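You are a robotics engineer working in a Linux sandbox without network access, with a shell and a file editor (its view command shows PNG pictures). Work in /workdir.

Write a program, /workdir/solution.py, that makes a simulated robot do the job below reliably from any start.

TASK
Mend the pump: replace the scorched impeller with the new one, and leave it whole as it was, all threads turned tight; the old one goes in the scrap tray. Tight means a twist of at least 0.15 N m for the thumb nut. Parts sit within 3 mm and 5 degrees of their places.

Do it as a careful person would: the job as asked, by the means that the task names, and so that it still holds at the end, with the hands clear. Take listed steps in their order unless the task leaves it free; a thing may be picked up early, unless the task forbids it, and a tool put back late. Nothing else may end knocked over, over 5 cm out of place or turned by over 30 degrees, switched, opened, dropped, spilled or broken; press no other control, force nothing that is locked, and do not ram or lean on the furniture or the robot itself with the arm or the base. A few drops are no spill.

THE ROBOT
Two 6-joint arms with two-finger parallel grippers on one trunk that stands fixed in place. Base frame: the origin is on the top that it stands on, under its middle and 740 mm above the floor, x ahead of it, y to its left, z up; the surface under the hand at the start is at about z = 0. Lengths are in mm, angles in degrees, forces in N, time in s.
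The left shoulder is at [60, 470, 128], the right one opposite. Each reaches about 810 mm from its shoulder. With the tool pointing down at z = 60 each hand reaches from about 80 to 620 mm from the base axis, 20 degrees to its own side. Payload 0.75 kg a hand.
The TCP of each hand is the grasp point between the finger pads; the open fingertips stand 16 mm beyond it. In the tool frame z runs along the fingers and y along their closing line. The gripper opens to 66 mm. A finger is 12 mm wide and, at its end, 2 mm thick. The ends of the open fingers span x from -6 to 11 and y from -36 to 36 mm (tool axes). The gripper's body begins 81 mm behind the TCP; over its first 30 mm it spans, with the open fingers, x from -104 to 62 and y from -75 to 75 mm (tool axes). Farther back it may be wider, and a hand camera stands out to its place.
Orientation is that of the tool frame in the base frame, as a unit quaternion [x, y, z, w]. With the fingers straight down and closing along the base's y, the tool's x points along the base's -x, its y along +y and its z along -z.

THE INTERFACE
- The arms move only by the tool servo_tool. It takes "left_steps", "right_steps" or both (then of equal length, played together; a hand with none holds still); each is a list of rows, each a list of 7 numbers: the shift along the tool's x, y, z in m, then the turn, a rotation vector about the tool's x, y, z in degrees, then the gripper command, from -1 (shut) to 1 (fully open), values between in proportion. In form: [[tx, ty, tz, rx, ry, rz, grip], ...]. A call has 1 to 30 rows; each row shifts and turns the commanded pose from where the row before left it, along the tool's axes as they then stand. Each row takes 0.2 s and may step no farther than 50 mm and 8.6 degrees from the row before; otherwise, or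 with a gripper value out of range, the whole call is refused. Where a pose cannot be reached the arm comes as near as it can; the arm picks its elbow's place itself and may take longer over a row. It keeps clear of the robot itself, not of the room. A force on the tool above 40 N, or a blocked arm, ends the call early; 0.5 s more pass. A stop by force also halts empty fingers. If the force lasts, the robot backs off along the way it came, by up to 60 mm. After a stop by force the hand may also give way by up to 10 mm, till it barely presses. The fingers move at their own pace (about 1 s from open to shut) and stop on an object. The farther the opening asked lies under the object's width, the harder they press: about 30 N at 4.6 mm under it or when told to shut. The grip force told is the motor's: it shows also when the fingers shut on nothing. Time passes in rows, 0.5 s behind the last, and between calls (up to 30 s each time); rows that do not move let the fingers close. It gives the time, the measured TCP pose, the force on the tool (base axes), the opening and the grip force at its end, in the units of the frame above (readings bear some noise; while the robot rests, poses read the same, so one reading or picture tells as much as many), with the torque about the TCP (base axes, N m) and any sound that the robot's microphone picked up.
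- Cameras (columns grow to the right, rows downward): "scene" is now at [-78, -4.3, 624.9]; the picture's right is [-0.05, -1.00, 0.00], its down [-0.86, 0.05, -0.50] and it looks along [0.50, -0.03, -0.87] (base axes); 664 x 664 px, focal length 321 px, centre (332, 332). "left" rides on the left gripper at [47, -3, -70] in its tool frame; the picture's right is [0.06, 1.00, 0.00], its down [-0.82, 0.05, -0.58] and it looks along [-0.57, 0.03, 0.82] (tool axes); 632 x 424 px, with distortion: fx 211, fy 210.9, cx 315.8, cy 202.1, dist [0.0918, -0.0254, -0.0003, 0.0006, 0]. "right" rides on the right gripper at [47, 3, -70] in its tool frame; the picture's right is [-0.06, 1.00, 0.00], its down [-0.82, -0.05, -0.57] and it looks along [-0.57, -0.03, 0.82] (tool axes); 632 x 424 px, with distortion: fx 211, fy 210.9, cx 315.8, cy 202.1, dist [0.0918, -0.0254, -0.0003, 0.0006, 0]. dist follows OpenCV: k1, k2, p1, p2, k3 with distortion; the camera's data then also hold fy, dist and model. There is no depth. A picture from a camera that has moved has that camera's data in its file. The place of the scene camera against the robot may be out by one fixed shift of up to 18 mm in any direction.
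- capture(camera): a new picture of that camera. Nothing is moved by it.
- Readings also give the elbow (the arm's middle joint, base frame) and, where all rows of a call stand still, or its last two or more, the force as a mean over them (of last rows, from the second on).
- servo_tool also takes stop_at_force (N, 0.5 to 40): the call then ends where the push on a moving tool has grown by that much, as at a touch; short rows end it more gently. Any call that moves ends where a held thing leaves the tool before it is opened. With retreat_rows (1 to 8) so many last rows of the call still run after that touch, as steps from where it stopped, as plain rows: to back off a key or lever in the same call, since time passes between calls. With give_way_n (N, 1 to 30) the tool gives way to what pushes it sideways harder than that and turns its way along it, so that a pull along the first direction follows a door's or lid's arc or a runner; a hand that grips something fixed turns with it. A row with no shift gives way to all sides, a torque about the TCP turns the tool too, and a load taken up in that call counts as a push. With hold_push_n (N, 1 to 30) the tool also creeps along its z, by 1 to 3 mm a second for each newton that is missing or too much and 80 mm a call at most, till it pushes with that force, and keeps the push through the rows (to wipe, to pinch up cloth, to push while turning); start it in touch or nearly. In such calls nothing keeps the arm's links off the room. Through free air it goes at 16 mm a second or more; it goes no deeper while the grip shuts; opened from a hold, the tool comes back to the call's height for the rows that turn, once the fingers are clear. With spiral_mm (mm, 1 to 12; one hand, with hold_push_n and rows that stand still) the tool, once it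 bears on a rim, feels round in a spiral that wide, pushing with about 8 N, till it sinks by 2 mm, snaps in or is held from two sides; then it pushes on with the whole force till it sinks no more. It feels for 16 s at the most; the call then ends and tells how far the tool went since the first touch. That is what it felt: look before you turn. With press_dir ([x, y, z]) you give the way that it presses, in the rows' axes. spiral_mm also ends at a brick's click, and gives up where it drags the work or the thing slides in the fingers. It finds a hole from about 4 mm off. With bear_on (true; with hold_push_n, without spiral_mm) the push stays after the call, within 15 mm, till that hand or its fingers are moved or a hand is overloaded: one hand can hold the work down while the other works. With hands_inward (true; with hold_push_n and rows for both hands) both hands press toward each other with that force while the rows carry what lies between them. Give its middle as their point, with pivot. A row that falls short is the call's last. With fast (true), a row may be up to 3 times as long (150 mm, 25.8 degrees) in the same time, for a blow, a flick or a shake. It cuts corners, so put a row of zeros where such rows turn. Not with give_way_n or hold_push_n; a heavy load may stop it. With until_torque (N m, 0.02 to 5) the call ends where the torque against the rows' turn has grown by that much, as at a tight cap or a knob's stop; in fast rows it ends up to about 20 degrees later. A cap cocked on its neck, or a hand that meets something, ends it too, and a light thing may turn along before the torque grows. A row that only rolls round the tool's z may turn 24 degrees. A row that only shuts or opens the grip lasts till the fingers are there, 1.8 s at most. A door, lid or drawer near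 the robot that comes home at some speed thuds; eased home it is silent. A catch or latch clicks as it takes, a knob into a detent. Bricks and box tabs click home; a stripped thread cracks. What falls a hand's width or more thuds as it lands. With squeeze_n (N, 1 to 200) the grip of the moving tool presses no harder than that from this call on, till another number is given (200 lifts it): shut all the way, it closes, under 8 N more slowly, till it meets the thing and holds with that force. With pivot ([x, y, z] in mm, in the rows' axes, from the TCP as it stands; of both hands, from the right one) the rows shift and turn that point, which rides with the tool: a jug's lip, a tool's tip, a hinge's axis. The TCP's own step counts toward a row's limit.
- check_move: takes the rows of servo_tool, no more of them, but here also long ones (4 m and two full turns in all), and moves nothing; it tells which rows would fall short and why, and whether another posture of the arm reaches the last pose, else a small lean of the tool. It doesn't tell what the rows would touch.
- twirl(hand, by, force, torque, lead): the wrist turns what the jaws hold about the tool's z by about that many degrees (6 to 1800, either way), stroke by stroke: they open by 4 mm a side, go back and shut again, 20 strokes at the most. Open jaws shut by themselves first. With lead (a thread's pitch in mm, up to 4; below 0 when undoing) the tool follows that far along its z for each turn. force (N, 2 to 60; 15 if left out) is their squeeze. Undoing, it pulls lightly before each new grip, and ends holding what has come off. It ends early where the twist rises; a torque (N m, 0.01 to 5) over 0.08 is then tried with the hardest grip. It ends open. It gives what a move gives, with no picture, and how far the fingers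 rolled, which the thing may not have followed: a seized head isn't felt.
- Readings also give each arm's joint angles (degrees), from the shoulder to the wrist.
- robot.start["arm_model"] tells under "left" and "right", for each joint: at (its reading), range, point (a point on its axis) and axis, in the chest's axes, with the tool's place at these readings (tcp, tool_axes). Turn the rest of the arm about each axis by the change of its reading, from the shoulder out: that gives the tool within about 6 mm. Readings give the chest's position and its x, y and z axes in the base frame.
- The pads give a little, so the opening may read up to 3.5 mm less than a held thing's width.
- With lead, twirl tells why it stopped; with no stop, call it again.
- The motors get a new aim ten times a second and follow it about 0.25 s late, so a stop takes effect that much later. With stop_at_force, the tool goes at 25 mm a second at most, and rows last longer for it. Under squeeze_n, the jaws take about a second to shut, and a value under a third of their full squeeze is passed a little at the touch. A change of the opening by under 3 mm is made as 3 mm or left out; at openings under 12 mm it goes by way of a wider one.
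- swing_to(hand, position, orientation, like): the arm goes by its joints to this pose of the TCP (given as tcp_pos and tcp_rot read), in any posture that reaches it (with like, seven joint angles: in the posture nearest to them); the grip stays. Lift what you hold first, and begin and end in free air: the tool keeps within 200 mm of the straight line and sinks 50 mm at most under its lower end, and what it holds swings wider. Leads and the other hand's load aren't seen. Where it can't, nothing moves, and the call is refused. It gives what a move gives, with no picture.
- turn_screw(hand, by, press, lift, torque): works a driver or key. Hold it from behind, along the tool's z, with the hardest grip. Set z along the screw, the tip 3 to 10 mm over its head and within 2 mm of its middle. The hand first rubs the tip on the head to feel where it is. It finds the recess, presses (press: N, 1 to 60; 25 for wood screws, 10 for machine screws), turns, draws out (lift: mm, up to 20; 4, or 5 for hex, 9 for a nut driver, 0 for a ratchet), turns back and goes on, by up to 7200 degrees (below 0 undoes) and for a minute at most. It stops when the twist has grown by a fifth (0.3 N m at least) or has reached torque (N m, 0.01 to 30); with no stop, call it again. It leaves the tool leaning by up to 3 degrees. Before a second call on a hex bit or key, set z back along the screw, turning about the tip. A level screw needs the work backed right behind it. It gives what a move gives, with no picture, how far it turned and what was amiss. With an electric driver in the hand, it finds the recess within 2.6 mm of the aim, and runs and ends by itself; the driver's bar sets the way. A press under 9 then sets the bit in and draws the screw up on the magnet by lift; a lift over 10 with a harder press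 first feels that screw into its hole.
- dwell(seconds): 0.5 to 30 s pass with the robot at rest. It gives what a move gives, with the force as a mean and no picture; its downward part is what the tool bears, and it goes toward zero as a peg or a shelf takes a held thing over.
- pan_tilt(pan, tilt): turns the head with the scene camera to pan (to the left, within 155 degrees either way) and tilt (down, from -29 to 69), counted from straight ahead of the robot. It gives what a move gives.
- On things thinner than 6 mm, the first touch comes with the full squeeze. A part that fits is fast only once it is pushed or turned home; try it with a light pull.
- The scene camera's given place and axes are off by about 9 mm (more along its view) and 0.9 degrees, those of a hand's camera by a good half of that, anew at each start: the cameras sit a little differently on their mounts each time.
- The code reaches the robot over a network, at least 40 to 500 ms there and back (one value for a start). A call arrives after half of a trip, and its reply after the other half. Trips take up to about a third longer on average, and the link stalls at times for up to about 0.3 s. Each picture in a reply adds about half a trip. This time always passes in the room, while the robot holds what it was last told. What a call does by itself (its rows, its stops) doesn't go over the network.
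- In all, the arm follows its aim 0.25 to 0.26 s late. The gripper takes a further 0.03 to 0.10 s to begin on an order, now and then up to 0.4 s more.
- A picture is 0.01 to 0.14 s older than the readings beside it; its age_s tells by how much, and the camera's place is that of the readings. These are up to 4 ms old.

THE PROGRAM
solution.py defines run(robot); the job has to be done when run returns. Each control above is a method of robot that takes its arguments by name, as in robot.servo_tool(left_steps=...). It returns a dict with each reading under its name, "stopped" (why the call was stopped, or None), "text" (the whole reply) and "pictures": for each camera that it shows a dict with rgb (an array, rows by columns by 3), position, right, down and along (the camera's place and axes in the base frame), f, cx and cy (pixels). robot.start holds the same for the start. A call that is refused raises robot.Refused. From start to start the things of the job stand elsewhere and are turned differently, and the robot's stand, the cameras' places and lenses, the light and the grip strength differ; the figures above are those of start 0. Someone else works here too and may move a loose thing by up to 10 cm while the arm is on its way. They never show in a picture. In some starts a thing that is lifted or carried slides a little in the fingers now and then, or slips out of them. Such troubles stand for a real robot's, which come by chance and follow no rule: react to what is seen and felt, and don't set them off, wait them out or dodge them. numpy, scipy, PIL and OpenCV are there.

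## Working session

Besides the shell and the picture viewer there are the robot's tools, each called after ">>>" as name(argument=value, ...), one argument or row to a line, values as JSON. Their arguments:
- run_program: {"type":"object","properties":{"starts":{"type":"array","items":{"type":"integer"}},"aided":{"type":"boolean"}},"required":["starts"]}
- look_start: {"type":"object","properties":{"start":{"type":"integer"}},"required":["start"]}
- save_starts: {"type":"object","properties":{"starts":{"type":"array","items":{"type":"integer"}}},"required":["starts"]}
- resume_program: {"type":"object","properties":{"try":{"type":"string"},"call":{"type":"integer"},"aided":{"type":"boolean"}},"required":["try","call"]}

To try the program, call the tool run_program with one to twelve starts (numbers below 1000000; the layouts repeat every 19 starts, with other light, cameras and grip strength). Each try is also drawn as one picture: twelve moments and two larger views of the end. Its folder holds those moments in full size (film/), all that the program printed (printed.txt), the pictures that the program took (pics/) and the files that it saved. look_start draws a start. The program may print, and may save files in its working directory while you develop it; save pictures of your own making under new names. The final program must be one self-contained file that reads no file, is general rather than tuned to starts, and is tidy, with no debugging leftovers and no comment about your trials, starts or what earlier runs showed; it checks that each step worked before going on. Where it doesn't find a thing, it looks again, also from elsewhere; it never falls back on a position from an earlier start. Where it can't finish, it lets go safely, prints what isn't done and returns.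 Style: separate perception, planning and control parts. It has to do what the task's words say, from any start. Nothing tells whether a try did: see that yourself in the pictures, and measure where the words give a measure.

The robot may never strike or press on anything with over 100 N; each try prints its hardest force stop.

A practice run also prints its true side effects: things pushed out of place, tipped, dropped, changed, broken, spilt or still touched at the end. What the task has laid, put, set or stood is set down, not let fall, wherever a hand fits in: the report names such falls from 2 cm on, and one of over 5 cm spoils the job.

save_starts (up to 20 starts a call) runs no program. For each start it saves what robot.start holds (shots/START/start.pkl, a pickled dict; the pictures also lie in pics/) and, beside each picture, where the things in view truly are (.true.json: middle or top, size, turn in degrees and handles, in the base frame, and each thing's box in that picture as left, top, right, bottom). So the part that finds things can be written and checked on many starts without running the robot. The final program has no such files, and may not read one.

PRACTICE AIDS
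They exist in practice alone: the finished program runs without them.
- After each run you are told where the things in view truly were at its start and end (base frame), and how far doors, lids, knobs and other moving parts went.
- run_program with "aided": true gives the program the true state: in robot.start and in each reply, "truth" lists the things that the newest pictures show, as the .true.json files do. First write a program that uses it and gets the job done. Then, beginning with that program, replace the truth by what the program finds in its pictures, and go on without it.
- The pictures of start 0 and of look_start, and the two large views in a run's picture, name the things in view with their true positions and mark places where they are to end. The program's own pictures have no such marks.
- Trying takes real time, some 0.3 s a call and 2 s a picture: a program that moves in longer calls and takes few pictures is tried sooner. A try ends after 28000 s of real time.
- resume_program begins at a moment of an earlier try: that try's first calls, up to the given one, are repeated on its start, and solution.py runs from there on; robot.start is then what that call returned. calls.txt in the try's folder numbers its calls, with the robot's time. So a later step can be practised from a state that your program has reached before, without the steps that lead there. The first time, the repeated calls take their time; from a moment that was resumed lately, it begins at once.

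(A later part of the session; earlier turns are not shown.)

View /workdir/v/a.png

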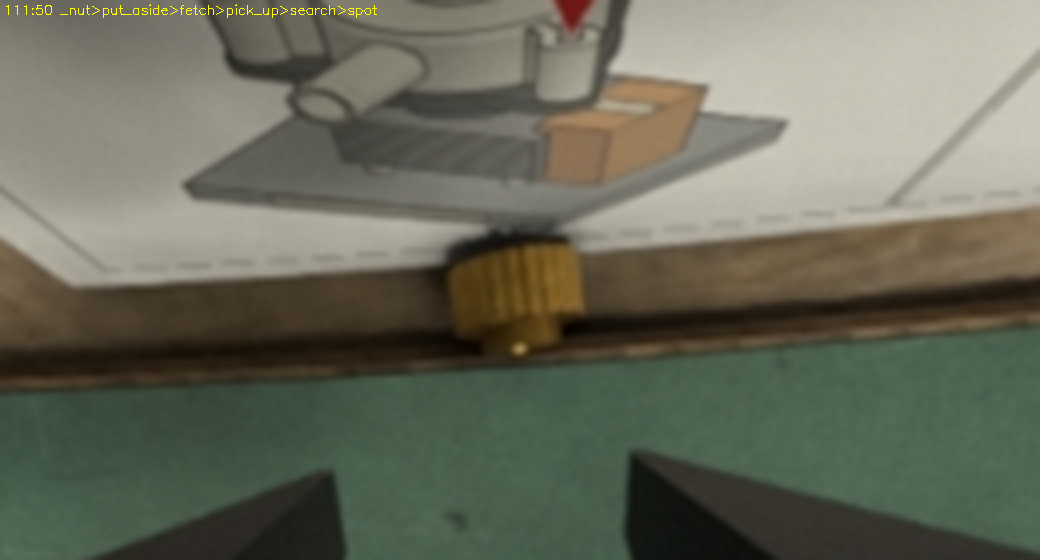

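```bash
cd /workdir && wc -l src/*.py && cat src/5_planning.py
```

```text
  156 src/1_geometry.py
  281 src/2_models.py
  366 src/3_perception.py
  257 src/4_control.py
  386 src/5_planning.py
  720 src/6_job.py
 2166 total
# ======================================================================================== planning

FALLEN = 35             # a thing that leans by more has fallen over
STRAIGHT = 20           # a grip that slants by less will do for fitting a thing
HUB_OPENING = 30        # the fingers' gap around an impeller's hub
HUB_SQUEEZE = 10        # N; squeezed hard, fingers may wedge between the vanes
TOUCH = 2.5             # N beyond the arm's friction


@dataclass(eq=False)
class Thing:
    """A loose thing: on its seat in the pump's frame, or else last seen at pose."""
    part: Part
    seat: np.ndarray = None
    pose: np.ndarray = None


class Block(NamedTuple):
    """An obstacle: a rectangle, widened by a radius, that reaches up to a top."""
    pose: np.ndarray
    top: float
    radius: float = 0
    half: tuple = (0, 0)

    def distances(self, points):
        out = abs(apply(inv(upright(self.pose)), points)[:, :2]) - self.half
        return np.hypot(*np.maximum(out, 0).T) + np.minimum(out.max(1), 0) - self.radius

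    def under(self, place):
        return self.distances(place[None, :3, 3])[0] < 0


@dataclass
class World:
    """What is known of the bench."""
    pump: np.ndarray = None
    mat: np.ndarray = None
    mat_half: np.ndarray = None
    clutter: np.ndarray = None      # points of the mat's level that are better kept away from
    snags: list = field(default_factory=list)       # where the fingertips were in grips that failed
    nuts: list = field(default_factory=lambda: [Thing(NUT, seat) for seat in NUT_SEATS])
    housing: Thing = field(default_factory=lambda: Thing(HOUSING, HOUSING_SEAT))
    old: Thing = field(default_factory=lambda: Thing(OLD_IMPELLER, IMPELLER_SEAT))
    new: Thing = field(default_factory=lambda: Thing(NEW_IMPELLER))
    tray: Thing = field(default_factory=lambda: Thing(TRAY))

    @property
    def things(self):
        return [*self.nuts, self.housing, self.old, self.new, self.tray]

    def pose_of(self, thing):
        return thing.pose if thing.seat is None else self.pump @ thing.seat

    def inset(self, points):
        """How far the points lie inside the mat."""
        return (self.mat_half - abs(apply(inv(self.mat), points)[..., :2])).min(-1)

    def from_clutter(self, points):
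        return cKDTree(self.clutter).query(points[..., :2])[0]

    def avoid(self, point):
        self.clutter = np.vstack([self.clutter, point[:2]])

    def pump_shape(self, unsure=None):
        """The motor with all that sits on it; the edges of the unsure thing are left out."""
        shape = Shape().join(MOTOR, at())
        for thing in self.things:
            if thing.seat is not None:
                shape.join(thing.part.shape, thing.seat, edges=thing is not unsure)
        return shape

    def blocks(self, *ignored):
        blocks = [Block(self.pump, 25, half=(55, 70)), Block(self.pump @ at(y=-30), 58, half=(24, 30)),
                  Block(self.pump, 89, 36), *(Block(self.pump @ at(*stud), STUD_TOP, 9) for stud in STUDS)]
        for thing in self.things:
            pose = self.pose_of(thing)
            if pose is None or thing in ignored:
                continue
            top = apply(pose, thing.part.hull)[:, 2].max()
            if thing.part is HOUSING and tilt_of(pose) < FALLEN:
                blocks += [Block(pose, top, 14), Block(pose, top - 29, 56),
                           Block(pose @ at(x=-50), top - 32, half=(18, 10))]
            elif thing.part is TRAY:
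                blocks += [Block(pose @ at(side * x, side * y), top, half=(60 - x, 48 - y))
                           for x, y in ((58, 0), (0, 46)) for side in (1, -1)]
            else:
                blocks.append(Block(thing.part.stood(pose), top, thing.part.radius))
        return blocks

    def landing(self, thing):
        """Where a thing comes down if it falls straight from its pose."""
        place = thing.part.stood(thing.pose)
        tops = [block.top for block in self.blocks(thing) if block.under(place)]
        return at(*place[:2, 3], min(max(tops, default=MAT_Z), place[2, 3]))

    def walls(self):
        """What the hand must keep off: the robot's mast and the leaflet that leans back behind the mat."""
        return [Block(at(), 2000, 45),
                *(Block(self.mat @ at(x=self.mat_half[0] + 114 + .7 * low), top, half=(100, 900))
                  for low, top in ((0, 60), (60, 120), (120, 2000)))]

    def within_bounds(self, point):
        """Whether a loose thing may lie here: on the mat or near it, but not behind it."""
        return self.inset(point) > -130 and apply(inv(self.mat), point)[0] < self.mat_half[0] + 10

    def may_lie(self, view, thing, pose):
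        """Whether what the view shows at this pose can be the thing: it is neither in the bench nor in a wall."""
        hull = apply(pose, thing.part.hull)
        return (hull[:, 2].min() > -15 and clearance(hull, self.walls()) > -10
                and not self.twin_in_sight(view, thing, pose))

    def twin_in_sight(self, view, thing, pose):
        """Whether another thing of its kind is known to be in the view's line of sight to this pose."""
        pixel = view.project(apply(pose, thing.part.centre))
        twins = [self.pose_of(other) for other in self.things if other is not thing and other.part is thing.part]
        centres = [apply(T, thing.part.centre) for T in twins if T is not None]
        return any(np.linalg.norm(view.on_level(pixel, centre[2])[0] - centre) < 18 for centre in centres)

    def in_tray(self, thing):
        return thing.pose is not None and self.tray.pose is not None and bool(
            np.all(abs(apply(inv(self.tray.pose) @ thing.pose, thing.part.centre)[:2]) < (42, 30)))


def tool_at(height, yaw):
    """The tool pointing down, with its fingertips at this height."""
    return at(z=height + TIP, yaw=yaw) @ np.diag([-1., 1, -1, 1])


def fingertips(gap):
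    return np.array([[PAD[0], side * (gap / 2 + 1), TIP] for side in (1, -1)])


def gripper_points(gap):
    """Points on the outside of the gripper, in the tool's frame."""
    points = []
    for back in range(0, 97, 8):
        widths = np.clip([-2.5 - .38 * back, PAD[0], 9.5 + .25 * back], -28, 28)
        sides = np.outer((1, -1), (gap / 2, gap / 2 + min(2 + .43 * back, 27))).ravel()
        points += itertools.product(widths, sides, [TIP - back])
    points += itertools.product((-25, 0, 25), np.linspace(-77, 77, 11), [-80])
    points += itertools.product((38, 50, 62), (-10, 10), [-72])
    points += itertools.product(np.linspace(-115, -45, 6), (-30, -10, 10, 30), (-100, -150))
    return np.vstack([points, circle(45, 12) + [0, 0, -200]])


def hand_points(hand):
    points = gripper_points(hand.gap)
    if hand.load:
        points = np.vstack([points, apply(hand.hold, hand.load.part.hull)])
    return points


def clearance(points, blocks):
    return min((np.maximum(block.distances(points), points[:, 2] - block.top).min() for block in blocks),
               default=np.inf)


def lift_needed(points, blocks, margin=18, floor=40):
    lifts = [floor - points[:, 2].min()]
    for block in blocks:
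        over = block.distances(points) < margin + 6
        if over.any():
            lifts.append(block.top + margin - points[over, 2].min())
    return max(lifts)


def plan_way(hand, goal, blocks):
    """Poses that lead to the goal over all blocks, and no higher than that takes."""
    poses, points = [hand.pose, *hand.route(goal)], hand_points(hand)
    lowest = min(hand.pose[2, 3], goal[2, 3])
    heights = np.array([max(lowest, T[2, 3] + lift_needed(apply(T, points), blocks)) for T in poses])
    heights[[0, -1]] = np.maximum(heights[[0, -1]], [hand.pose[2, 3], goal[2, 3]])
    steps = np.arange(len(poses))
    heights = (heights - 22 * abs(steps[:, None] - steps)).max(1)
    way = [raised(T, z - T[2, 3]) for T, z in zip(poses, heights)]
    rise = between(hand.pose, way[0], 12, 7) if heights[0] > hand.pose[2, 3] + 1 else []
    drop = between(way[-1], goal, 12, 7) if heights[-1] > goal[2, 3] + 1 else []
    return rise + way[1:] + drop


def over_mat(tool, gap):
    """How far the hand keeps off the mat, even if it leans a few degrees more than is known."""
    points = gripper_points(gap)
    return (apply(tool, points)[:, 2] - MAT_Z - .13 * (TIP - points[:, 2])).min()


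def pick_pose(hand, world, options, points, blocks, lift, extra_costs=None, least_room=-12):
    """Of the tool's poses, the one to take: within reach, as clear of the blocks as may be and with little roll.

    It has to be within reach when drawn back by lift, too. Gives its index, or None.
    """
    walls, costs = world.walls(), {}
    for i, T in enumerate(options):
        room = min(clearance(apply(backed(T, h), points), blocks + walls) for h in (0, lift))
        if room > least_room and clearance(apply(T, points), walls) > 0 and hand.reaches(T, backed(T, lift)):
            extra = 0 if extra_costs is None else extra_costs[i]
            costs[i] = 30 * max(0, 18 - room) + hand.roll_to(T) / 3 + 3 * max(0, 25 - hand.spare(T)[5]) + extra
    return min(costs, key=costs.get, default=None)


def hover_lift(part):
    """How far over its grip the hand stands to look at a part."""
    return part.height - part.hold + 32


def most_level(pose, grips):
    """Those grips in which the fingers close most nearly on a level line."""
    slopes = np.array([abs((pose @ grip)[2, 1]) for grip in grips])
    return list(itertools.compress(grips, slopes < slopes.min() + .1))


def slanted_grips(part, pose):
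    """Grips from all sides, for a part that has fallen over or is hemmed in, with the fingers clear of the mat."""
    lying, grips = part.laid(pose), []
    for handle in part.handles:
        for grip in most_level(pose, handle):
            rise = max(0, 1.5 - over_mat(lying @ grip, part.opening))
            if rise < 4.5:
                grips.append(inv(lying) @ raised(lying @ grip, rise))
    return grips


def by_hub(part, grip):
    return any(grip is other for other in part.hub)


def opening_for(part, grip):
    return HUB_OPENING if by_hub(part, grip) else part.opening


def snag_cost(world, tips):
    """The risk that the fingertips come down on a peg or a rail or, where they go beside the mat, on its edge."""
    beside = tips[:, 2] < MAT_Z - 3
    return np.where(beside, 60 * (18 + world.inset(tips)), 10 * (18 - world.from_clutter(tips))).clip(0).max()


def grip_room(world, thing, grip):
    return clearance(apply(thing.pose @ grip, gripper_points(thing.part.opening)), world.blocks(thing))


def hovers(hand, part, tool):
    """Whether the hand stands ready to move in to this pose of the tool."""
    return within(offset(backed(hand.pose, -hover_lift(part)), tool), (12, 15, 14, 20))


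def grip_cost(hand, world, thing, grip):
    """Grips from straight above are best: across an impeller's vanes, and with the camera over the housing's outlet.

    At a loose thing the risk of snagging counts too, and the grip for which the hand stands ready is favoured.
    """
    part, hub = thing.part, by_hub(thing.part, grip)
    turn = np.arctan2(-grip[0, 1], grip[1, 1]) * 360 / part.symmetry
    cost = 250 if hub else 4 * skew_of(grip) + part.fuss * (1 - np.cos(turn))
    if thing.seat is not None:
        return cost
    tips = apply(thing.pose @ grip, fingertips(opening_for(part, grip)))
    risk = 0 if hub else snag_cost(world, tips)
    risk += 20 * sum(max(0, 10 - np.linalg.norm(tips - snag, axis=1).min()) for snag in world.snags)
    return cost + risk - 100 * hovers(hand, part, thing.pose @ grip)


def plan_grip(hand, world, thing):
    """The tool's pose in the thing's frame for gripping it, or None. It slants only where it has to."""
    part, pose, loose = thing.part, world.pose_of(thing), thing.seat is None

    def best(grips):
        costs = [grip_cost(hand, world, thing, grip) for grip in grips]
        i = pick_pose(hand, world, [pose @ grip for grip in grips], gripper_points(part.opening),
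                      world.blocks(thing) if loose else [], hover_lift(part), costs)
        return None if i is None else grips[i]

    straight = []
    if tilt_of(pose) < FALLEN:
        straight = most_level(pose, [tool_at(part.hold, yaw) for yaw in part.yaws]) + list(part.hub if loose else [])
    grip = best(straight)
    if loose and (grip is None or grip_room(world, thing, grip) < 4):
        return best(straight + slanted_grips(part, pose))
    return grip


def plan_taking(hands, world, thing):
    """The hand that is to take a loose thing and its grip, or None.

    It is the first of the hands, unless only the other one has a straight grip or room for its fingers.
    """
    options = []
    for handovers, hand in enumerate(hands):
        grip = plan_grip(hand, world, thing)
        if grip is not None:
            cost = handovers + 1.5 * (skew_of(grip) > STRAIGHT) + .3 * max(0, 6 - grip_room(world, thing, grip))
            options.append((cost, hand, grip))
            if cost < 1:
                break
    return min(options, key=lambda option: option[0])[1:] if options else None


def plan_put(hand, world, places, blocks):
    """Of the places for the hand's load, the one to take, or None."""
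    tools, points = [T @ inv(hand.hold) for T in places], gripper_points(hand.load.part.opening)
    best = pick_pose(hand, world, tools, points, blocks, 60, least_room=3)
    return None if best is None else places[best]


def plan_discard(hand, world, floor, blocks):
    """How to put the load on a floor with the tool pointing down, whichever way up it then lies. Or None."""
    part = hand.load.part
    held = tool_at(0, 0) @ hand.hold
    lying = part.laid(shifted(held, -apply(held, part.centre)), 0)
    return plan_put(hand, world, [T @ lying for T in turns_of(floor, 90)], blocks)


def plan_set_down(hand, world, spot, blocks):
    """How to put the load on a spot of the mat: upright, or as nearly so as the hand can turn it. Or None."""
    part, grip = hand.load.part, inv(hand.hold)
    for lean in np.arange(0, max(skew_of(grip), 1), 5):
        leaning = part.laid(make(rot(np.radians(lean) * unit(np.cross([0, 0, 1], grip[:3, 2]) + 1e-9)), 0), 0)
        if skew_of(grip) < FALLEN or over_mat(spot @ leaning @ grip, part.opening) > -1:
            place = plan_put(hand, world, [T @ leaning for T in turns_of(spot, 30)], blocks)
            if place is not None:
                return place
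    return None


def giving_way(force, limit=3):
    """The shift that eases a sideways force."""
    return .3 * beyond(force[:2], limit)


def plan_push(part, miss, force, home):
    """The next shift and turn of a load on its way down to a seat, which it misses by this offset.

    Where it bears on a rim it is kept there lightly and drawn across the middle, till it drops in.
    """
    bears = force[2] > TOUCH
    if miss[2] < part.entry - 5:
        sideways = giving_way(force)
    else:
        sideways = .4 * beyond(force[:2], 5) - (unit(miss[:2]) if bears else .5 * miss[:2])
    if bears and not home:
        down = np.clip(.4 * (2.5 * TOUCH - force[2]), -2, 1.5)
    else:
        down = 1 if -1 < miss[2] - part.entry < 4 and np.hypot(*miss[:2]) > .8 else 3
    return [*sideways, -down], -.3 * beyond(miss[3:], .5)


def turns_of(pose, step):
    return [pose @ at(yaw=yaw) for yaw in range(0, 360, step)]


def ease(hand, poses):
    """How easily the hand gets to the poses of its TCP, pointing down: the least joint reserve."""
    return min(hand.spare(make(tool_at(0, 0)[:3, :3], T[:3, 3]))[:5].min() for T in poses)


def parking_spots(world, thing, hands):
    """Free spots on the mat within easy reach of all these hands, the best first: roomy and near the pump.

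    Nuts leave the best spot for the housing free.
    """
    part, blocks = thing.part, world.blocks(thing)
    if part is NUT and world.housing.seat is not None:
        reserved = next(parking_spots(world, world.housing, hands), None)
        blocks += [] if reserved is None else [Block(reserved, 0, HOUSING.radius)]
    grid = np.mgrid[-world.mat_half[0]:world.mat_half[0]:10, -world.mat_half[1]:world.mat_half[1]:10]
    spots = apply(world.mat, np.pad(grid.reshape(2, -1).T, ((0, 0), (0, 1))))
    if world.tray.pose is not None:
        blocks.append(Block(world.tray.pose, 0, half=(60, 48)))
    for hand in hands:
        spots = spots[np.hypot(*(spots - hand.arm.points[0])[:, :2].T) < hand.arm.span]
    inset = world.inset(spots) - part.radius
    room = np.min([block.distances(spots) for block in blocks], 0) - part.radius
    tidy = world.from_clutter(spots) - part.radius
    from_pump = np.hypot(*(spots - world.pump[:3, 3])[:, :2].T)
    wishes = (inset, 40), (room, 42), (tidy, max(25, 50 - part.radius)), (from_pump, 150)
    cost = from_pump + 20 * sum(np.maximum(0, wanted - value) for value, wanted in wishes)
    given = []
    for margin, reserve in ((0, 20), (0, 10), (-.25 * part.radius, 10)):
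        for i in np.argsort(cost):
            spot = at(*spots[i])
            if min(inset[i], room[i] - 10, tidy[i] - 4) < margin or any(apart(spot, other) < 50 for other in given):
                continue
            if all(ease(hand, [raised(spot, part.hold + TIP + h) for h in (0, 70)]) > reserve for hand in hands):
                given.append(spot)
                yield spot
```

```bash
cd /workdir && cat src/6_job.py
```

```text
# ========================================================================================= the job

ROUGH, FINE = (1., 1.5, 1.2, 2.), (.55, .8, .8, 1.)
STROKE = 96             # the roll of one stroke on a nut
SNAG = 9                # a pull of so many N is more than a loose part takes
HEAVY = 16              # a little more than this pull lifts the motor
PRESS = 32              # more than any push fit takes
TIGHT = .25             # N m beyond the wrist's friction


class Bench:
    """Finds, takes, carries and puts things, and keeps the world up to date."""

    def __init__(self, robot):
        self.robot, self.world = robot, World()
        self.hands = [Hand(robot, 'left'), Hand(robot, 'right')]
        self.scene_shift = np.zeros(3)

    # ---- getting about

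    def travel(self, hand, goal, *ignored):
        hand.follow(plan_way(hand, goal, self.world.blocks(hand.load, *ignored)))

    def rest(self, hand):
        if hand.parked:
            return
        goal = at(270, 390 * hand.outward) @ tool_at(230, 0)
        if self.world.pump is None:
            hand.move(goal)
        else:
            self.travel(hand, goal)
        hand.parked = True

    def engage(self, hand):
        """Clears the bench for this hand. Before its first work it is calibrated on the pump."""
        for other in self.hands:
            if other is not hand:
                self.rest(other)
        if not hand.calibrated:
            self.calibrate(hand)
            self.hover_over_pump(hand)

    def calibrate(self, hand):
        for roll in (0, 50, -100):
            if roll:
                hand.move(hand.pose @ at(yaw=roll))
            hand.calibrate()
            if hand.calibrated:
                return
        raise Trouble(f'the {hand.side} camera does not make out its fingers')

    def hover_over_pump(self, hand):
        """Looks at the pump from above, or from as near as the hand gets, and corrects the hand by it."""
        top = max(block.top for block in self.world.blocks())
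        views = [at(*self.world.pump[:2, 3]) @ at(y=hand.outward * aside) @ tool_at(top + height, yaw)
                 for aside in (0, 60, 120, 180) for height in (45, 25) for yaw in (0, 180, 30, -30)]
        for view in itertools.islice(filter(hand.reaches, views), 0, 8, 2):
            self.travel(hand, view)
            if self.fix(hand, hand.look(), leeway=70):
                return
        raise PumpLost('the pump is not seen from above')

    # ---- seeing

    def scene(self):
        view = View(self.robot.capture(camera='scene')['pictures']['scene'])
        view.pose = shifted(view.pose, self.scene_shift)
        return view

    def head_turns(self):
        """Scene views, one after the other, each with the head turned elsewhere."""
        yield self.scene()
        for pan, tilt in ((0, 58), (25, 55), (-25, 55), (0, 58)):
            self.robot.pan_tilt(pan=pan, tilt=tilt)
            yield self.scene()

    def survey(self):
        """Finds mat, pump, tray and new impeller, and gives the hand that suits the pump best."""
        world = self.world
        for hand in self.hands:
            self.rest(hand)
        for view in self.head_turns():
            mat = find_mat(view)
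            if mat:
                world.mat, world.mat_half = mat
                pump = find_pump(view, world.pump_shape(), lambda point: world.inset(point) > 0)
                if pump.holds(.5, 60):
                    break
        else:
            raise Trouble('the pump is not found')
        world.pump = at(*pump.pose[:2, 3], 0, yaw_of(pump.pose))
        hand = max(self.hands, key=lambda h: ease(h, [raised(world.pump @ seat, 70) for seat in NUT_SEATS]))
        self.engage(hand)
        world.pump = rightly_turned(hand.look(), world.pump_shape(), world.pump)
        world.pump = shifted(world.pump, -hand.shift * [1, 1, 0])
        hand.shift = hand.shift * [0, 0, 1]
        self.scene_shift = world.pump[:3, 3] - pump.pose[:3, 3]
        view.pose = shifted(view.pose, self.scene_shift)
        world.mat, world.mat_half = find_mat(view)
        for thing in (world.tray, world.new):
            thing.pose = next(iter(self.candidates(view, thing)), None)
        world.clutter = clutter(view)
        return hand

    def relocate_pump(self):
        """Looks for the pump all around its last place."""
        world = self.world
        for hand in self.hands:
            self.rest(hand)
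        for view in self.head_turns():
            fit = find_pump_near(view, world.pump_shape(), world.pump)
            if fit.holds(.5, 40):
                top = view.on_level(view.project(apply(fit.pose, MOTOR_CENTRE)), MOTOR_CENTRE[2])[0]
                pump = at(*top[:2], 0, yaw_of(fit.pose))
                if not within(offset(pump, world.pump), (15, 1, 1, 6)):
                    world.pump = pump
                return
        raise Trouble('the pump is not found')

    def fix(self, hand, view, unsure=None, leeway=0):
        """Corrects the hand's pose, and the view's, by the pump in the view."""
        shape, pump = self.world.pump_shape(unsure), self.world.pump
        fits = [track_pump(view, shape, pump, leeway)]
        if not leeway and not fits[0].holds(.6, 40):
            fits.append(track_pump(view, shape, pump, 30))
        fits = [fit for fit in fits if fit.holds(.5, 30)]
        if fits:
            hand.correct(pump @ inv(best_of(fits).pose) @ hand.pose)
            view.pose = hand.pose @ hand.mount
        return bool(fits)

    def see_pump(self, hand, unsure=None, leeway=0):
        view = self.see_load(hand) if hand.load else hand.look()
        if not self.fix(hand, view, unsure, leeway):
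            raise PumpLost('the pump is not seen clearly')
        return view

    def see_load(self, hand):
        """Measures how the load sits in the fingers. Gives the view, with the load masked."""
        view, part = hand.look(), hand.load.part
        fit = track_part(view, part, hand.load_pose, (2, 3, 3, 3))
        slid = [at(z=depth) for depth in np.arange(0, part.height - part.hold, 5)]
        swung = [at(*PAD) @ pitched(angle) @ at(*-PAD) for angle in range(-60, 61, 12)]
        for moves, good in ((slid, .65), (swung, .55)):
            if not fit.holds(good):
                seeds = [hand.pose @ move @ hand.hold for move in moves]
                fit = best_of([fit, *(track_part(view, part, T, (6, 6, 15, 15), leeway=20) for T in seeds)])
        if not fit.holds(.45):
            raise Askew(hand)
        hand.hold = inv(hand.pose) @ fit.pose
        view.hide(part.shape, fit.pose)
        return view

    def candidates(self, view, thing):
        """Where the view shows the thing's colour, on the mat or on top of something; the likeliest first."""
        world, part = self.world, thing.part
        blocks = [] if thing.pose is None else world.blocks(thing)
        places = [T for block in blocks for T in colour_places(view, part, block.top) if block.under(T)]
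        view.hide(world.pump_shape(), world.pump)
        places += [T for T in colour_places(view, part) if world.within_bounds(T[:3, 3])]
        last = world.pump if thing.pose is None else thing.pose
        return sorted((T for T in places if not world.twin_in_sight(view, thing, T)),
                      key=lambda T: apart(T, last) - 2 * min(0, world.inset(T[:3, 3])))

    def spot(self, hand, thing):
        """Looks for a loose thing from where the hand is, and notes its pose if it is found."""
        view, part = self.see_load(hand) if hand.load else hand.look(), thing.part
        if apart(hand.pose, self.world.pump) < 70:
            self.fix(hand, view)
        seen = view.hidden.copy()
        places = self.candidates(view, thing)[:5]
        view.hidden = seen
        if thing.pose is not None and all(apart(place, thing.pose) > 15 for place in places):
            places.append(part.stood(thing.pose))
        best = tracked = Fit()
        if thing.pose is not None and (tilt_of(thing.pose) > FALLEN or not view.looks_down_on(thing.pose)):
            tracked = track_part(view, part, thing.pose, (6, 6, 8, 8), leeway=30)
        found = (find_part(view, part, place) for place in places if view.looks_down_on(place))
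        for fit in itertools.chain(found, [tracked]):
            fit = best_of([fit, tracked])
            if convinces(view, part, fit) and self.world.may_lie(view, thing, fit.pose):
                best = best_of([best, fit])
                if best.holds(.8):
                    break
        if best.count:
            thing.pose = best.pose
        return best.count > 0

    def search(self, thing):
        """Finds a thing that is not where it was: by the scene camera, then from above."""
        world = self.world
        for hand in self.hands:
            if not hand.load:
                self.rest(hand)
        last = world.pump if thing.pose is None else thing.pose
        grid = [world.mat @ at(x, y) for x in (-160, -40, 80) for y in range(-300, 301, 150)]
        grid += [world.pump @ seat for seat in NUT_SEATS]
        places = self.candidates(self.scene(), thing)[:4] + sorted([last, *grid], key=lambda T: apart(T, last))
        for place in places:
            hand = next((h for h in self.hands if h.load), None) or max(self.hands, key=lambda h: ease(h, [place]))
            self.engage(hand)
            height = MAT_Z + thing.part.height + 55 + thing.part.radius
            views = [at(*place[:2, 3]) @ tool_at(height, yaw) for yaw in range(0, 360, 45)]
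            blocks = world.blocks(hand.load)
            views = [raised(T, max(0, lift_needed(apply(T, hand_points(hand)), blocks))) for T in views]
            best = pick_pose(hand, world, views, hand_points(hand), [], 0)
            if best is not None:
                self.travel(hand, views[best])
                if self.spot(hand, thing):
                    return
        raise Trouble(f'the {thing.part.name} is not found')

    # ---- taking and putting

    def close_in(self, hand, thing, grip, watch):
        """Brings the open fingers round the thing; watch() looks and updates what is known."""
        part = thing.part
        for back, tolerance in ((min(part.height - part.hold + 6, 30), ROUGH), (0, FINE)):
            def goal():
                return self.world.pose_of(thing) @ backed(grip, back)

            hand.move(goal(), step=4)
            snags = 0
            for left in reversed(range(5)):
                hand.settle(goal(), tolerance)
                snags += hand.blocked
                if hand.blocked or not back:
                    hand.relax()
                watch()
                if within(offset(hand.pose, goal()), 2 * np.array(tolerance)):
                    break
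                if snags > 1 or not left:
                    raise Mishap(f'the fingers do not get round the {part.name}')

    @staticmethod
    def shut_on(hand, thing, squeeze=Hand.FULL_SQUEEZE):
        hand.grip(0, squeeze)
        if all(abs(hand.gap - gap) > 3 for gap in thing.part.gaps):
            raise Mishap(f'the fingers shut to {hand.gap} mm on the {thing.part.name}')

    def carry(self, hand, thing, tool):
        """Notes that the thing is in the fingers, which gripped it at this pose of the tool."""
        hand.load, hand.hold = thing, inv(tool) @ self.world.pose_of(thing)
        thing.seat = thing.pose = None

    def reach_on_pump(self, hand, thing, grip):
        self.engage(hand)
        hand.grip(thing.part.opening)
        self.travel(hand, raised(self.world.pose_of(thing) @ grip, hover_lift(thing.part)))
        self.see_pump(hand, leeway=40)

    def choose_grip(self, thing, preferred):
        hands = sorted(self.hands, key=lambda hand: hand is not preferred)
        for look_first in (thing.pose is None, True):
            if look_first:
                self.search(thing)
            choice = plan_taking(hands, self.world, thing)
            if choice:
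                return choice
        raise Trouble(f'the {thing.part.name} is out of reach')

    def pick_up(self, thing, preferred):
        """Takes a loose thing from the bench, with the preferred hand if it can. Gives the hand."""
        world, part = self.world, thing.part
        for _ in range(8):
            hand, grip = self.choose_grip(thing, preferred)
            self.engage(hand)
            if hand.gap_order != part.opening:
                hand.grip(part.opening)
            self.travel(hand, thing.pose @ backed(grip, hover_lift(part)), thing)
            if not self.spot(hand, thing):
                self.search(thing)
                continue
            grip = plan_grip(hand, world, thing)
            if grip is not None and hovers(hand, part, thing.pose @ grip):
                break
        else:
            raise Mishap(f'the {part.name} does not stay put')

        def watch():
            view = hand.look()
            fit = track_part(view, part, thing.pose, (4, 4, 4, 5), leeway=10)
            if not fit.holds(.4):
                raise Mishap(f'the {part.name} is no longer between the fingers')
            thing.pose = levelled(view, part, fit).pose

        opening = opening_for(part, grip)
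        if hand.gap_order != opening:
            hand.grip(opening)
        try:
            self.close_in(hand, thing, grip, watch)
            self.shut_on(hand, thing, HUB_SQUEEZE if by_hub(part, grip) else hand.FULL_SQUEEZE)
        except Mishap:
            world.snags.extend(apply(thing.pose @ grip, fingertips(opening)))
            raise
        self.carry(hand, thing, hand.pose)
        hand.move(raised(hand.pose, 30), step=6)
        self.see_load(hand)
        return hand

    def fetch(self, thing, hands, any_grip=False):
        """Gets a loose thing into one of these hands, in its usual grip from above unless any grip will do.

        It is put down and taken anew if it has to be turned up, gripped otherwise or handed over.
        """
        for _ in range(8):
            hand = next((h for h in self.hands if h.load is thing), None) or self.pick_up(thing, hands[0])
            usual = skew_of(hand.hold) <= STRAIGHT and abs(hand.gap - thing.part.gaps[0]) < 5
            if hand in hands and (usual or any_grip):
                return hand
            self.park(hand, hand if hand in hands else hands[0])
        raise Trouble(f'the {thing.part.name} cannot be taken by its top')

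    @staticmethod
    def lower(hand, limit):
        """Lowers the load till it bears, or else to the limit. Gives whether it bears."""
        free = [hand.force[2]]
        while hand.load_pose[2, 3] > limit and len(free) < 100:
            if hand.push([0, 0, -2.5]) < 1.5 and hand.force[2] > np.median(free) + 3:
                return True
            free.append(min(hand.force[2], np.median(free) + 2))
        return False

    def set_down(self, hand, place):
        """Lowers the load onto its place, lets go, rises and sees how it lies.

        A load that is put down leaning may swing in the fingers, and is then hardly felt to bear.
< truncated lines 328-363 >
... + 22))
        self.see_pump(hand, leeway=40)
        hand.settle(over(part.entry + 20), FINE, tries=5)
        self.see_pump(hand)
        hand.move(over(part.entry + 9), step=2)
        friction, stalls = [hand.force[2]], 0
        for _ in range(80):
            self.see_pump(hand)
            miss = offset(goal, hand.load_pose)
            if miss[2] > part.entry + 2:
                friction.append(hand.force[2])
            push, home = hand.force - [0, 0, np.median(friction)], miss[2] < depth
            if home and push[2] > force:
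                return
            stalls += not home and push[2] > TOUCH
            if stalls > 24:
                break
            hand.push(*plan_push(part, miss, push, home))
        raise Mishap(f'the {part.name} sticks {miss[2]:.1f} mm over its seat')

    def press_home(self, hand, thing):
        """Presses straight on the middle of the thing, with the shut fingertips, till it is heard to snap on."""
        def snapped():
            return hand.heard.rfind('snap') > hand.heard.rfind('pop')

        part = thing.part
        grip = plan_grip(hand, self.world, thing)
        top = self.world.pose_of(thing) @ raised(grip, part.height - part.hold) @ at(x=-PAD[0])
        hand.grip(0)
        for height in (9, 2.5):
            hand.move(raised(top, height), step=4)
            self.see_pump(hand, unsure=thing)
            hand.settle(raised(top, height), FINE)
        for _ in range(30):
            miss = offset(hand.pose, top)
            if snapped() or miss[2] > 5:
                break
            sideways = giving_way(hand.force, 1) if hand.force[2] > 2 * TOUCH else .7 * miss[:2]
            hand.push([*sideways, -2.5 if hand.force[2] < PRESS else 0], .5 * miss[3:])
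        hand.relax()
        hand.move(raised(top, 12), step=4, free=False)
        hand.grip(part.opening)
        if not snapped():
            raise Mishap(f'the {part.name} does not snap on')

    def draw_off(self, hand, thing, limit):
        """Pulls the gripped thing up, with limit N at most, till it is clear of the studs.

        A pull that nears the motor's weight is ended with a tug, so that the motor stays behind.
        If the thing holds fast it is let go on its seat. Gives whether it came off.
        """
        start, seat = hand.pose, thing.seat
        for _ in range(50):
            way, pull = offset(start, hand.pose), -hand.force[2]
            if not hand.load and way[2] > 4 and pull < SNAG:
                self.carry(hand, thing, start)
            if pull > (SNAG if hand.load else limit) or not hand.load and way[2] > 9:
                break
            if seat[2, 3] + way[2] > STUD_TOP + 5:
                self.see_load(hand)
                return True
            if hand.load:
                hand.push([*(giving_way(hand.force) - .4 * way[:2]), 4])
            else:
                hand.push([*-.4 * way[:2], 2.5 if pull < HEAVY else 20])
        hand.move(start, step=3, free=False)
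        hand.release(thing.part.opening)
        thing.seat = seat
        return False

    def recover(self):
        """After a mishap: frees the fingers and rises."""
        for hand in self.hands:
            if hand.parked:
                continue
            if not hand.load:
                hand.release(min(max(hand.gap + 10, hand.gap_order), hand.OPEN))
            for lift in (45, 25):
                if hand.reaches(raised(hand.pose, lift)):
                    hand.move(raised(hand.pose, lift), step=4, free=False)
                    break


class Repair(Bench):
    """The steps of the repair. Each starts from the world as it is, so that it can be repeated."""

    worker = None

    def steps(self):
        world = self.world
        return [('find the pump', self.begin),
                *((f'take off nut {i + 1}', self.take_off_nut, nut) for i, nut in enumerate(world.nuts)),
                ('take off the housing', self.take_off_housing),
                ('put the scorched impeller in the tray', self.scrap_old_impeller),
                ('fit the new impeller', self.fit_new_impeller),
                ('put the housing back', self.fit_housing),
                *((f'tighten nut {i + 1}', self.fit_nut, nut, NUT_SEATS[i]) for i, nut in enumerate(world.nuts)),
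                ('check the pump', self.inspect)]

    def attempt(self, step, *arguments, tries=10):
        for remaining in reversed(range(tries)):
            try:
                return step(*arguments)
            except Mishap as mishap:
                if not remaining:
                    raise
                print(f'{mishap}; trying again')
                if isinstance(mishap, Slip):
                    mishap.thing.pose = self.world.landing(mishap.thing)
                try:
                    self.recover()
                    if isinstance(mishap, PumpLost):
                        self.relocate_pump()
                    if isinstance(mishap, Askew):
                        self.park(mishap.hand)
                except Mishap as second:
                    print(second)

    def begin(self):
        self.worker = self.survey()

    def hands_for(self, *poses):
        """The hands that can work at these poses, the one that does so most easily first."""
        poses = [raised(T, TIP + 50) for T in poses]
        hands = sorted(self.hands, key=lambda hand: -ease(hand, poses))
        return hands[:1] + [hand for hand in hands[1:] if ease(hand, poses) > 8]

    def put_aside(self, thing):
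        self.park(self.fetch(thing, [self.worker]))

    # ---- nuts

    def nut_grip(self, hand, seat, way):
        """The grip at the start of a stroke (way: 1 tightens, -1 undoes), in the nut's frame."""
        middle = max((0, 180), key=lambda yaw: hand.spare(self.world.pump @ seat @ tool_at(NUT.hold, yaw))[5])
        return tool_at(NUT.hold, middle + way * STROKE / 2)

    def watch_nut(self, hand, nut):
        """Measures the nut's height over its seat."""
        view = self.see_pump(hand, unsure=nut)
        fit = track_part(view, NUT, self.world.pose_of(nut), (.5, 5, 1, 1))
        if not fit.holds(.5):
            raise Mishap('the nut is not seen on its stud')
        nut.seat = raised(nut.seat, (inv(self.world.pump) @ fit.pose)[2, 3] - nut.seat[2, 3])
        return nut.seat[2, 3] - NUT_SEATS[0][2, 3]

    def reach_nut(self, hand, nut, grip):
        self.reach_on_pump(hand, nut, grip)
        self.close_in(hand, nut, grip, lambda: self.watch_nut(hand, nut))

    def stay_over(self, hand, nut, grip):
        height = self.watch_nut(hand, nut)
        goal = self.world.pose_of(nut) @ grip
        if abs(offset(hand.pose, goal)[5]) > 5:
            hand.move(goal)
        if not within(offset(hand.pose, goal), (1.3, 1.8, 2, 5)):
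            hand.settle(goal, (.8, 1.2, 1.2, 2))
            hand.relax()
        return height

    @staticmethod
    def stroke(way, rate=24):
        """The rows of one stroke on a nut and those of the way back with open fingers."""
        ahead = [(0, 0)] + [(way * rate, 0)] * (STROKE // rate) + [(0, 0)]
        back = [(0, NUT.opening)] + [(-way * 24, NUT.opening)] * (STROKE // 24) + [(0, NUT.opening)]
        return ahead, back

    def take_off_nut(self, nut):
        """Undoes the nut till it rises no more, lifts it off and parks it."""
        hand = self.worker
        if nut.seat is not None:
            grip = self.nut_grip(hand, nut.seat, -1)
            self.reach_nut(hand, nut, grip)
            heights = []
            for _ in range(30):
                hand.roll(2 * sum(self.stroke(-1), []))
                heights.append(self.stay_over(hand, nut, grip))
                if len(heights) > 2 and heights[-1] < heights[-3] + .3:
                    hand.settle(self.world.pose_of(nut) @ grip, FINE)
                    self.shut_on(hand, nut)
                    if self.draw_off(hand, nut, SNAG):
                        break
                    heights.clear()
            else:
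                raise Trouble('a nut does not come off')
        self.put_aside(nut)

    def fit_nut(self, nut, seat):
        hand = self.worker
        grip = self.nut_grip(hand, seat, 1)
        if nut.seat is None:
            self.fetch(nut, [hand])
            hand.hold = hand.hold @ at(yaw=yaw_of(inv(hand.hold) @ inv(grip)))
            self.insert(hand, seat, depth=THREAD_LENGTH + 2, force=3)
            hand.load, nut.seat = None, raised(seat, THREAD_LENGTH)
            hand.roll(sum(self.stroke(1), []))
            hand.relax()
        else:
            self.reach_nut(hand, nut, grip)
        friction = []
        for _ in range(45):
            height = self.stay_over(hand, nut, grip)
            if height > 2:
                hand.roll(2 * sum(self.stroke(1), []))
                continue
            ahead, back = self.stroke(1, rate=8)
            if hand.roll(ahead, until_torque=.15):
                friction.append(hand.twist)
                hand.roll(back)
                continue
            tight = self.tighten(hand, TIGHT + np.clip(np.median(friction or [0]), .04, .1))
            hand.release(NUT.opening)
            if tight:
                break
        else:
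            raise Trouble('a nut does not run down its thread')
        if self.watch_nut(hand, nut) > 1.5:
            raise Trouble('a nut binds over its seat')
        hand.move(raised(hand.pose, hover_lift(NUT)), step=5)

    @staticmethod
    def tighten(hand, twist):
        for _ in range(12):
            hand.roll([(3, 0)])
            if hand.twist > twist:
                return True
        return False

    # ---- housing

    def take_off_housing(self):
        housing = self.world.housing
        if housing.seat is not None:
            self.take_from_pump(self.worker, housing, HEAVY)
        self.put_aside(housing)

    def take_from_pump(self, hand, thing, limit):
        grip = plan_grip(hand, self.world, thing)
        if grip is None:
            raise Trouble(f'the {thing.part.name} is out of reach')
        self.reach_on_pump(hand, thing, grip)
        self.close_in(hand, thing, grip, lambda: self.see_pump(hand))
        self.shut_on(hand, thing)
        if not self.draw_off(hand, thing, limit):
            raise Mishap(f'the {thing.part.name} does not come off')

    def fit_housing(self):
        hand, housing = self.worker, self.world.housing
        if housing.seat is not None:
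            self.take_from_pump(hand, housing, HEAVY)
        self.insert(self.fetch(housing, [hand]), HOUSING_SEAT, depth=2, force=7.5)
        self.leave_on_pump(hand, HOUSING_SEAT)
        self.check_seat(hand, housing)

    @staticmethod
    def leave_on_pump(hand, seat):
        thing = hand.load
        hand.release(thing.part.opening)
        thing.seat = seat
        hand.move(raised(hand.pose, hover_lift(thing.part)), step=3)

    def check_seat(self, hand, thing):
        view, pose = self.see_pump(hand, unsure=thing), self.world.pose_of(thing)
        fit = track_part(view, thing.part, pose, (2, 3, 3, 3))
        if not fit.holds(.5) or not within(offset(fit.pose, pose), (2, 2.2, 3.5, 4.5)):
            raise Mishap(f'the {thing.part.name} does not sit on its seat')

    # ---- impellers

    def scrap_old_impeller(self):
        world, old, tray = self.world, self.world.old, self.world.tray
        if tray.pose is None:
            self.search(tray)
        if old.seat is not None:
            at_pump = self.hands_for(world.pose_of(old))
            hand = next((h for h in at_pump if h in self.hands_for(tray.pose)), self.worker)
            self.take_from_pump(hand, old, 2 * HEAVY)
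        elif old.pose is not None:
            self.search(old)
        for _ in range(5):
            if world.in_tray(old):
                return
            hand = self.fetch(old, self.hands_for(tray.pose), any_grip=True)
            floor = raised(upright(tray.pose), TRAY_FLOOR)
            place = plan_discard(hand, world, floor, world.blocks(old, tray))
            if place is None:
                raise Trouble('the tray is out of reach')
            self.travel(hand, raised(place, 45) @ inv(hand.hold))
            if not self.see_tray(hand):
                self.search(tray)
            elif apart(tray.pose, floor) < 20:
                self.set_down(hand, shifted(place, tray.pose[:3, 3] + [0, 0, TRAY_FLOOR] - floor[:3, 3]))
        raise Mishap('the scorched impeller is not in the tray')

    def see_tray(self, hand):
        view, tray = self.see_load(hand), self.world.tray
        fit = track_part(view, TRAY, upright(tray.pose), (15, 4, .5, 6), leeway=40)
        if fit.holds(.5, 15) and colour_share(view, TRAY, fit.pose) > .5:
            tray.pose = upright(fit.pose)
            return True
        return False

    def fit_new_impeller(self):
        world, new = self.world, self.world.new
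        if new.seat is not None:
            self.take_from_pump(self.worker, new, 2 * HEAVY)
        hand = self.fetch(new, self.hands_for(world.pump @ IMPELLER_SEAT))
        place = plan_put(hand, world, turns_of(world.pump @ IMPELLER_SEAT, 90), [])
        if place is None:
            raise Trouble('the shaft is out of reach')
        seat = inv(world.pump) @ place
        hand.heard = ''
        self.insert(hand, seat, depth=5)
        self.leave_on_pump(hand, seat)
        self.press_home(hand, new)
        self.check_seat(hand, new)

    def inspect(self):
        """Tries every nut once more, and sees to it that the scorched impeller still lies in the tray."""
        hand = self.worker
        for nut, seat in zip(self.world.nuts, NUT_SEATS):
            self.reach_nut(hand, nut, self.nut_grip(hand, seat, 1))
            self.shut_on(hand, nut)
            tight = self.tighten(hand, TIGHT + .03)
            hand.release(NUT.opening)
            hand.move(raised(hand.pose, hover_lift(NUT)), step=5)
            if not tight:
                self.fit_nut(nut, seat)
        self.scrap_old_impeller()

    def leave(self):
        """Puts down whatever is still held, right below the hand if need be, and takes the hands clear."""
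        for hand in self.hands:
            with contextlib.suppress(Trouble):
                if hand.load:
                    self.park(hand)
            try:
                if hand.load:
                    self.lower(hand, MAT_Z - 25)
                    hand.release(hand.load.part.opening)
                if not hand.parked:
                    self.recover()
                    self.rest(hand)
            except Trouble as trouble:
                print(f'The {hand.side} hand is not clear: {trouble}.')


def run(robot):
    repair = Repair(robot)
    steps = repair.steps()
    try:
        while steps:
            repair.attempt(*steps[0][1:])
            steps.pop(0)
        print('The pump is mended.')
    except Trouble as trouble:
        print(f'Giving up: {trouble}. Not done: {"; ".join(step[0] for step in steps)}.')
    repair.leave()
```

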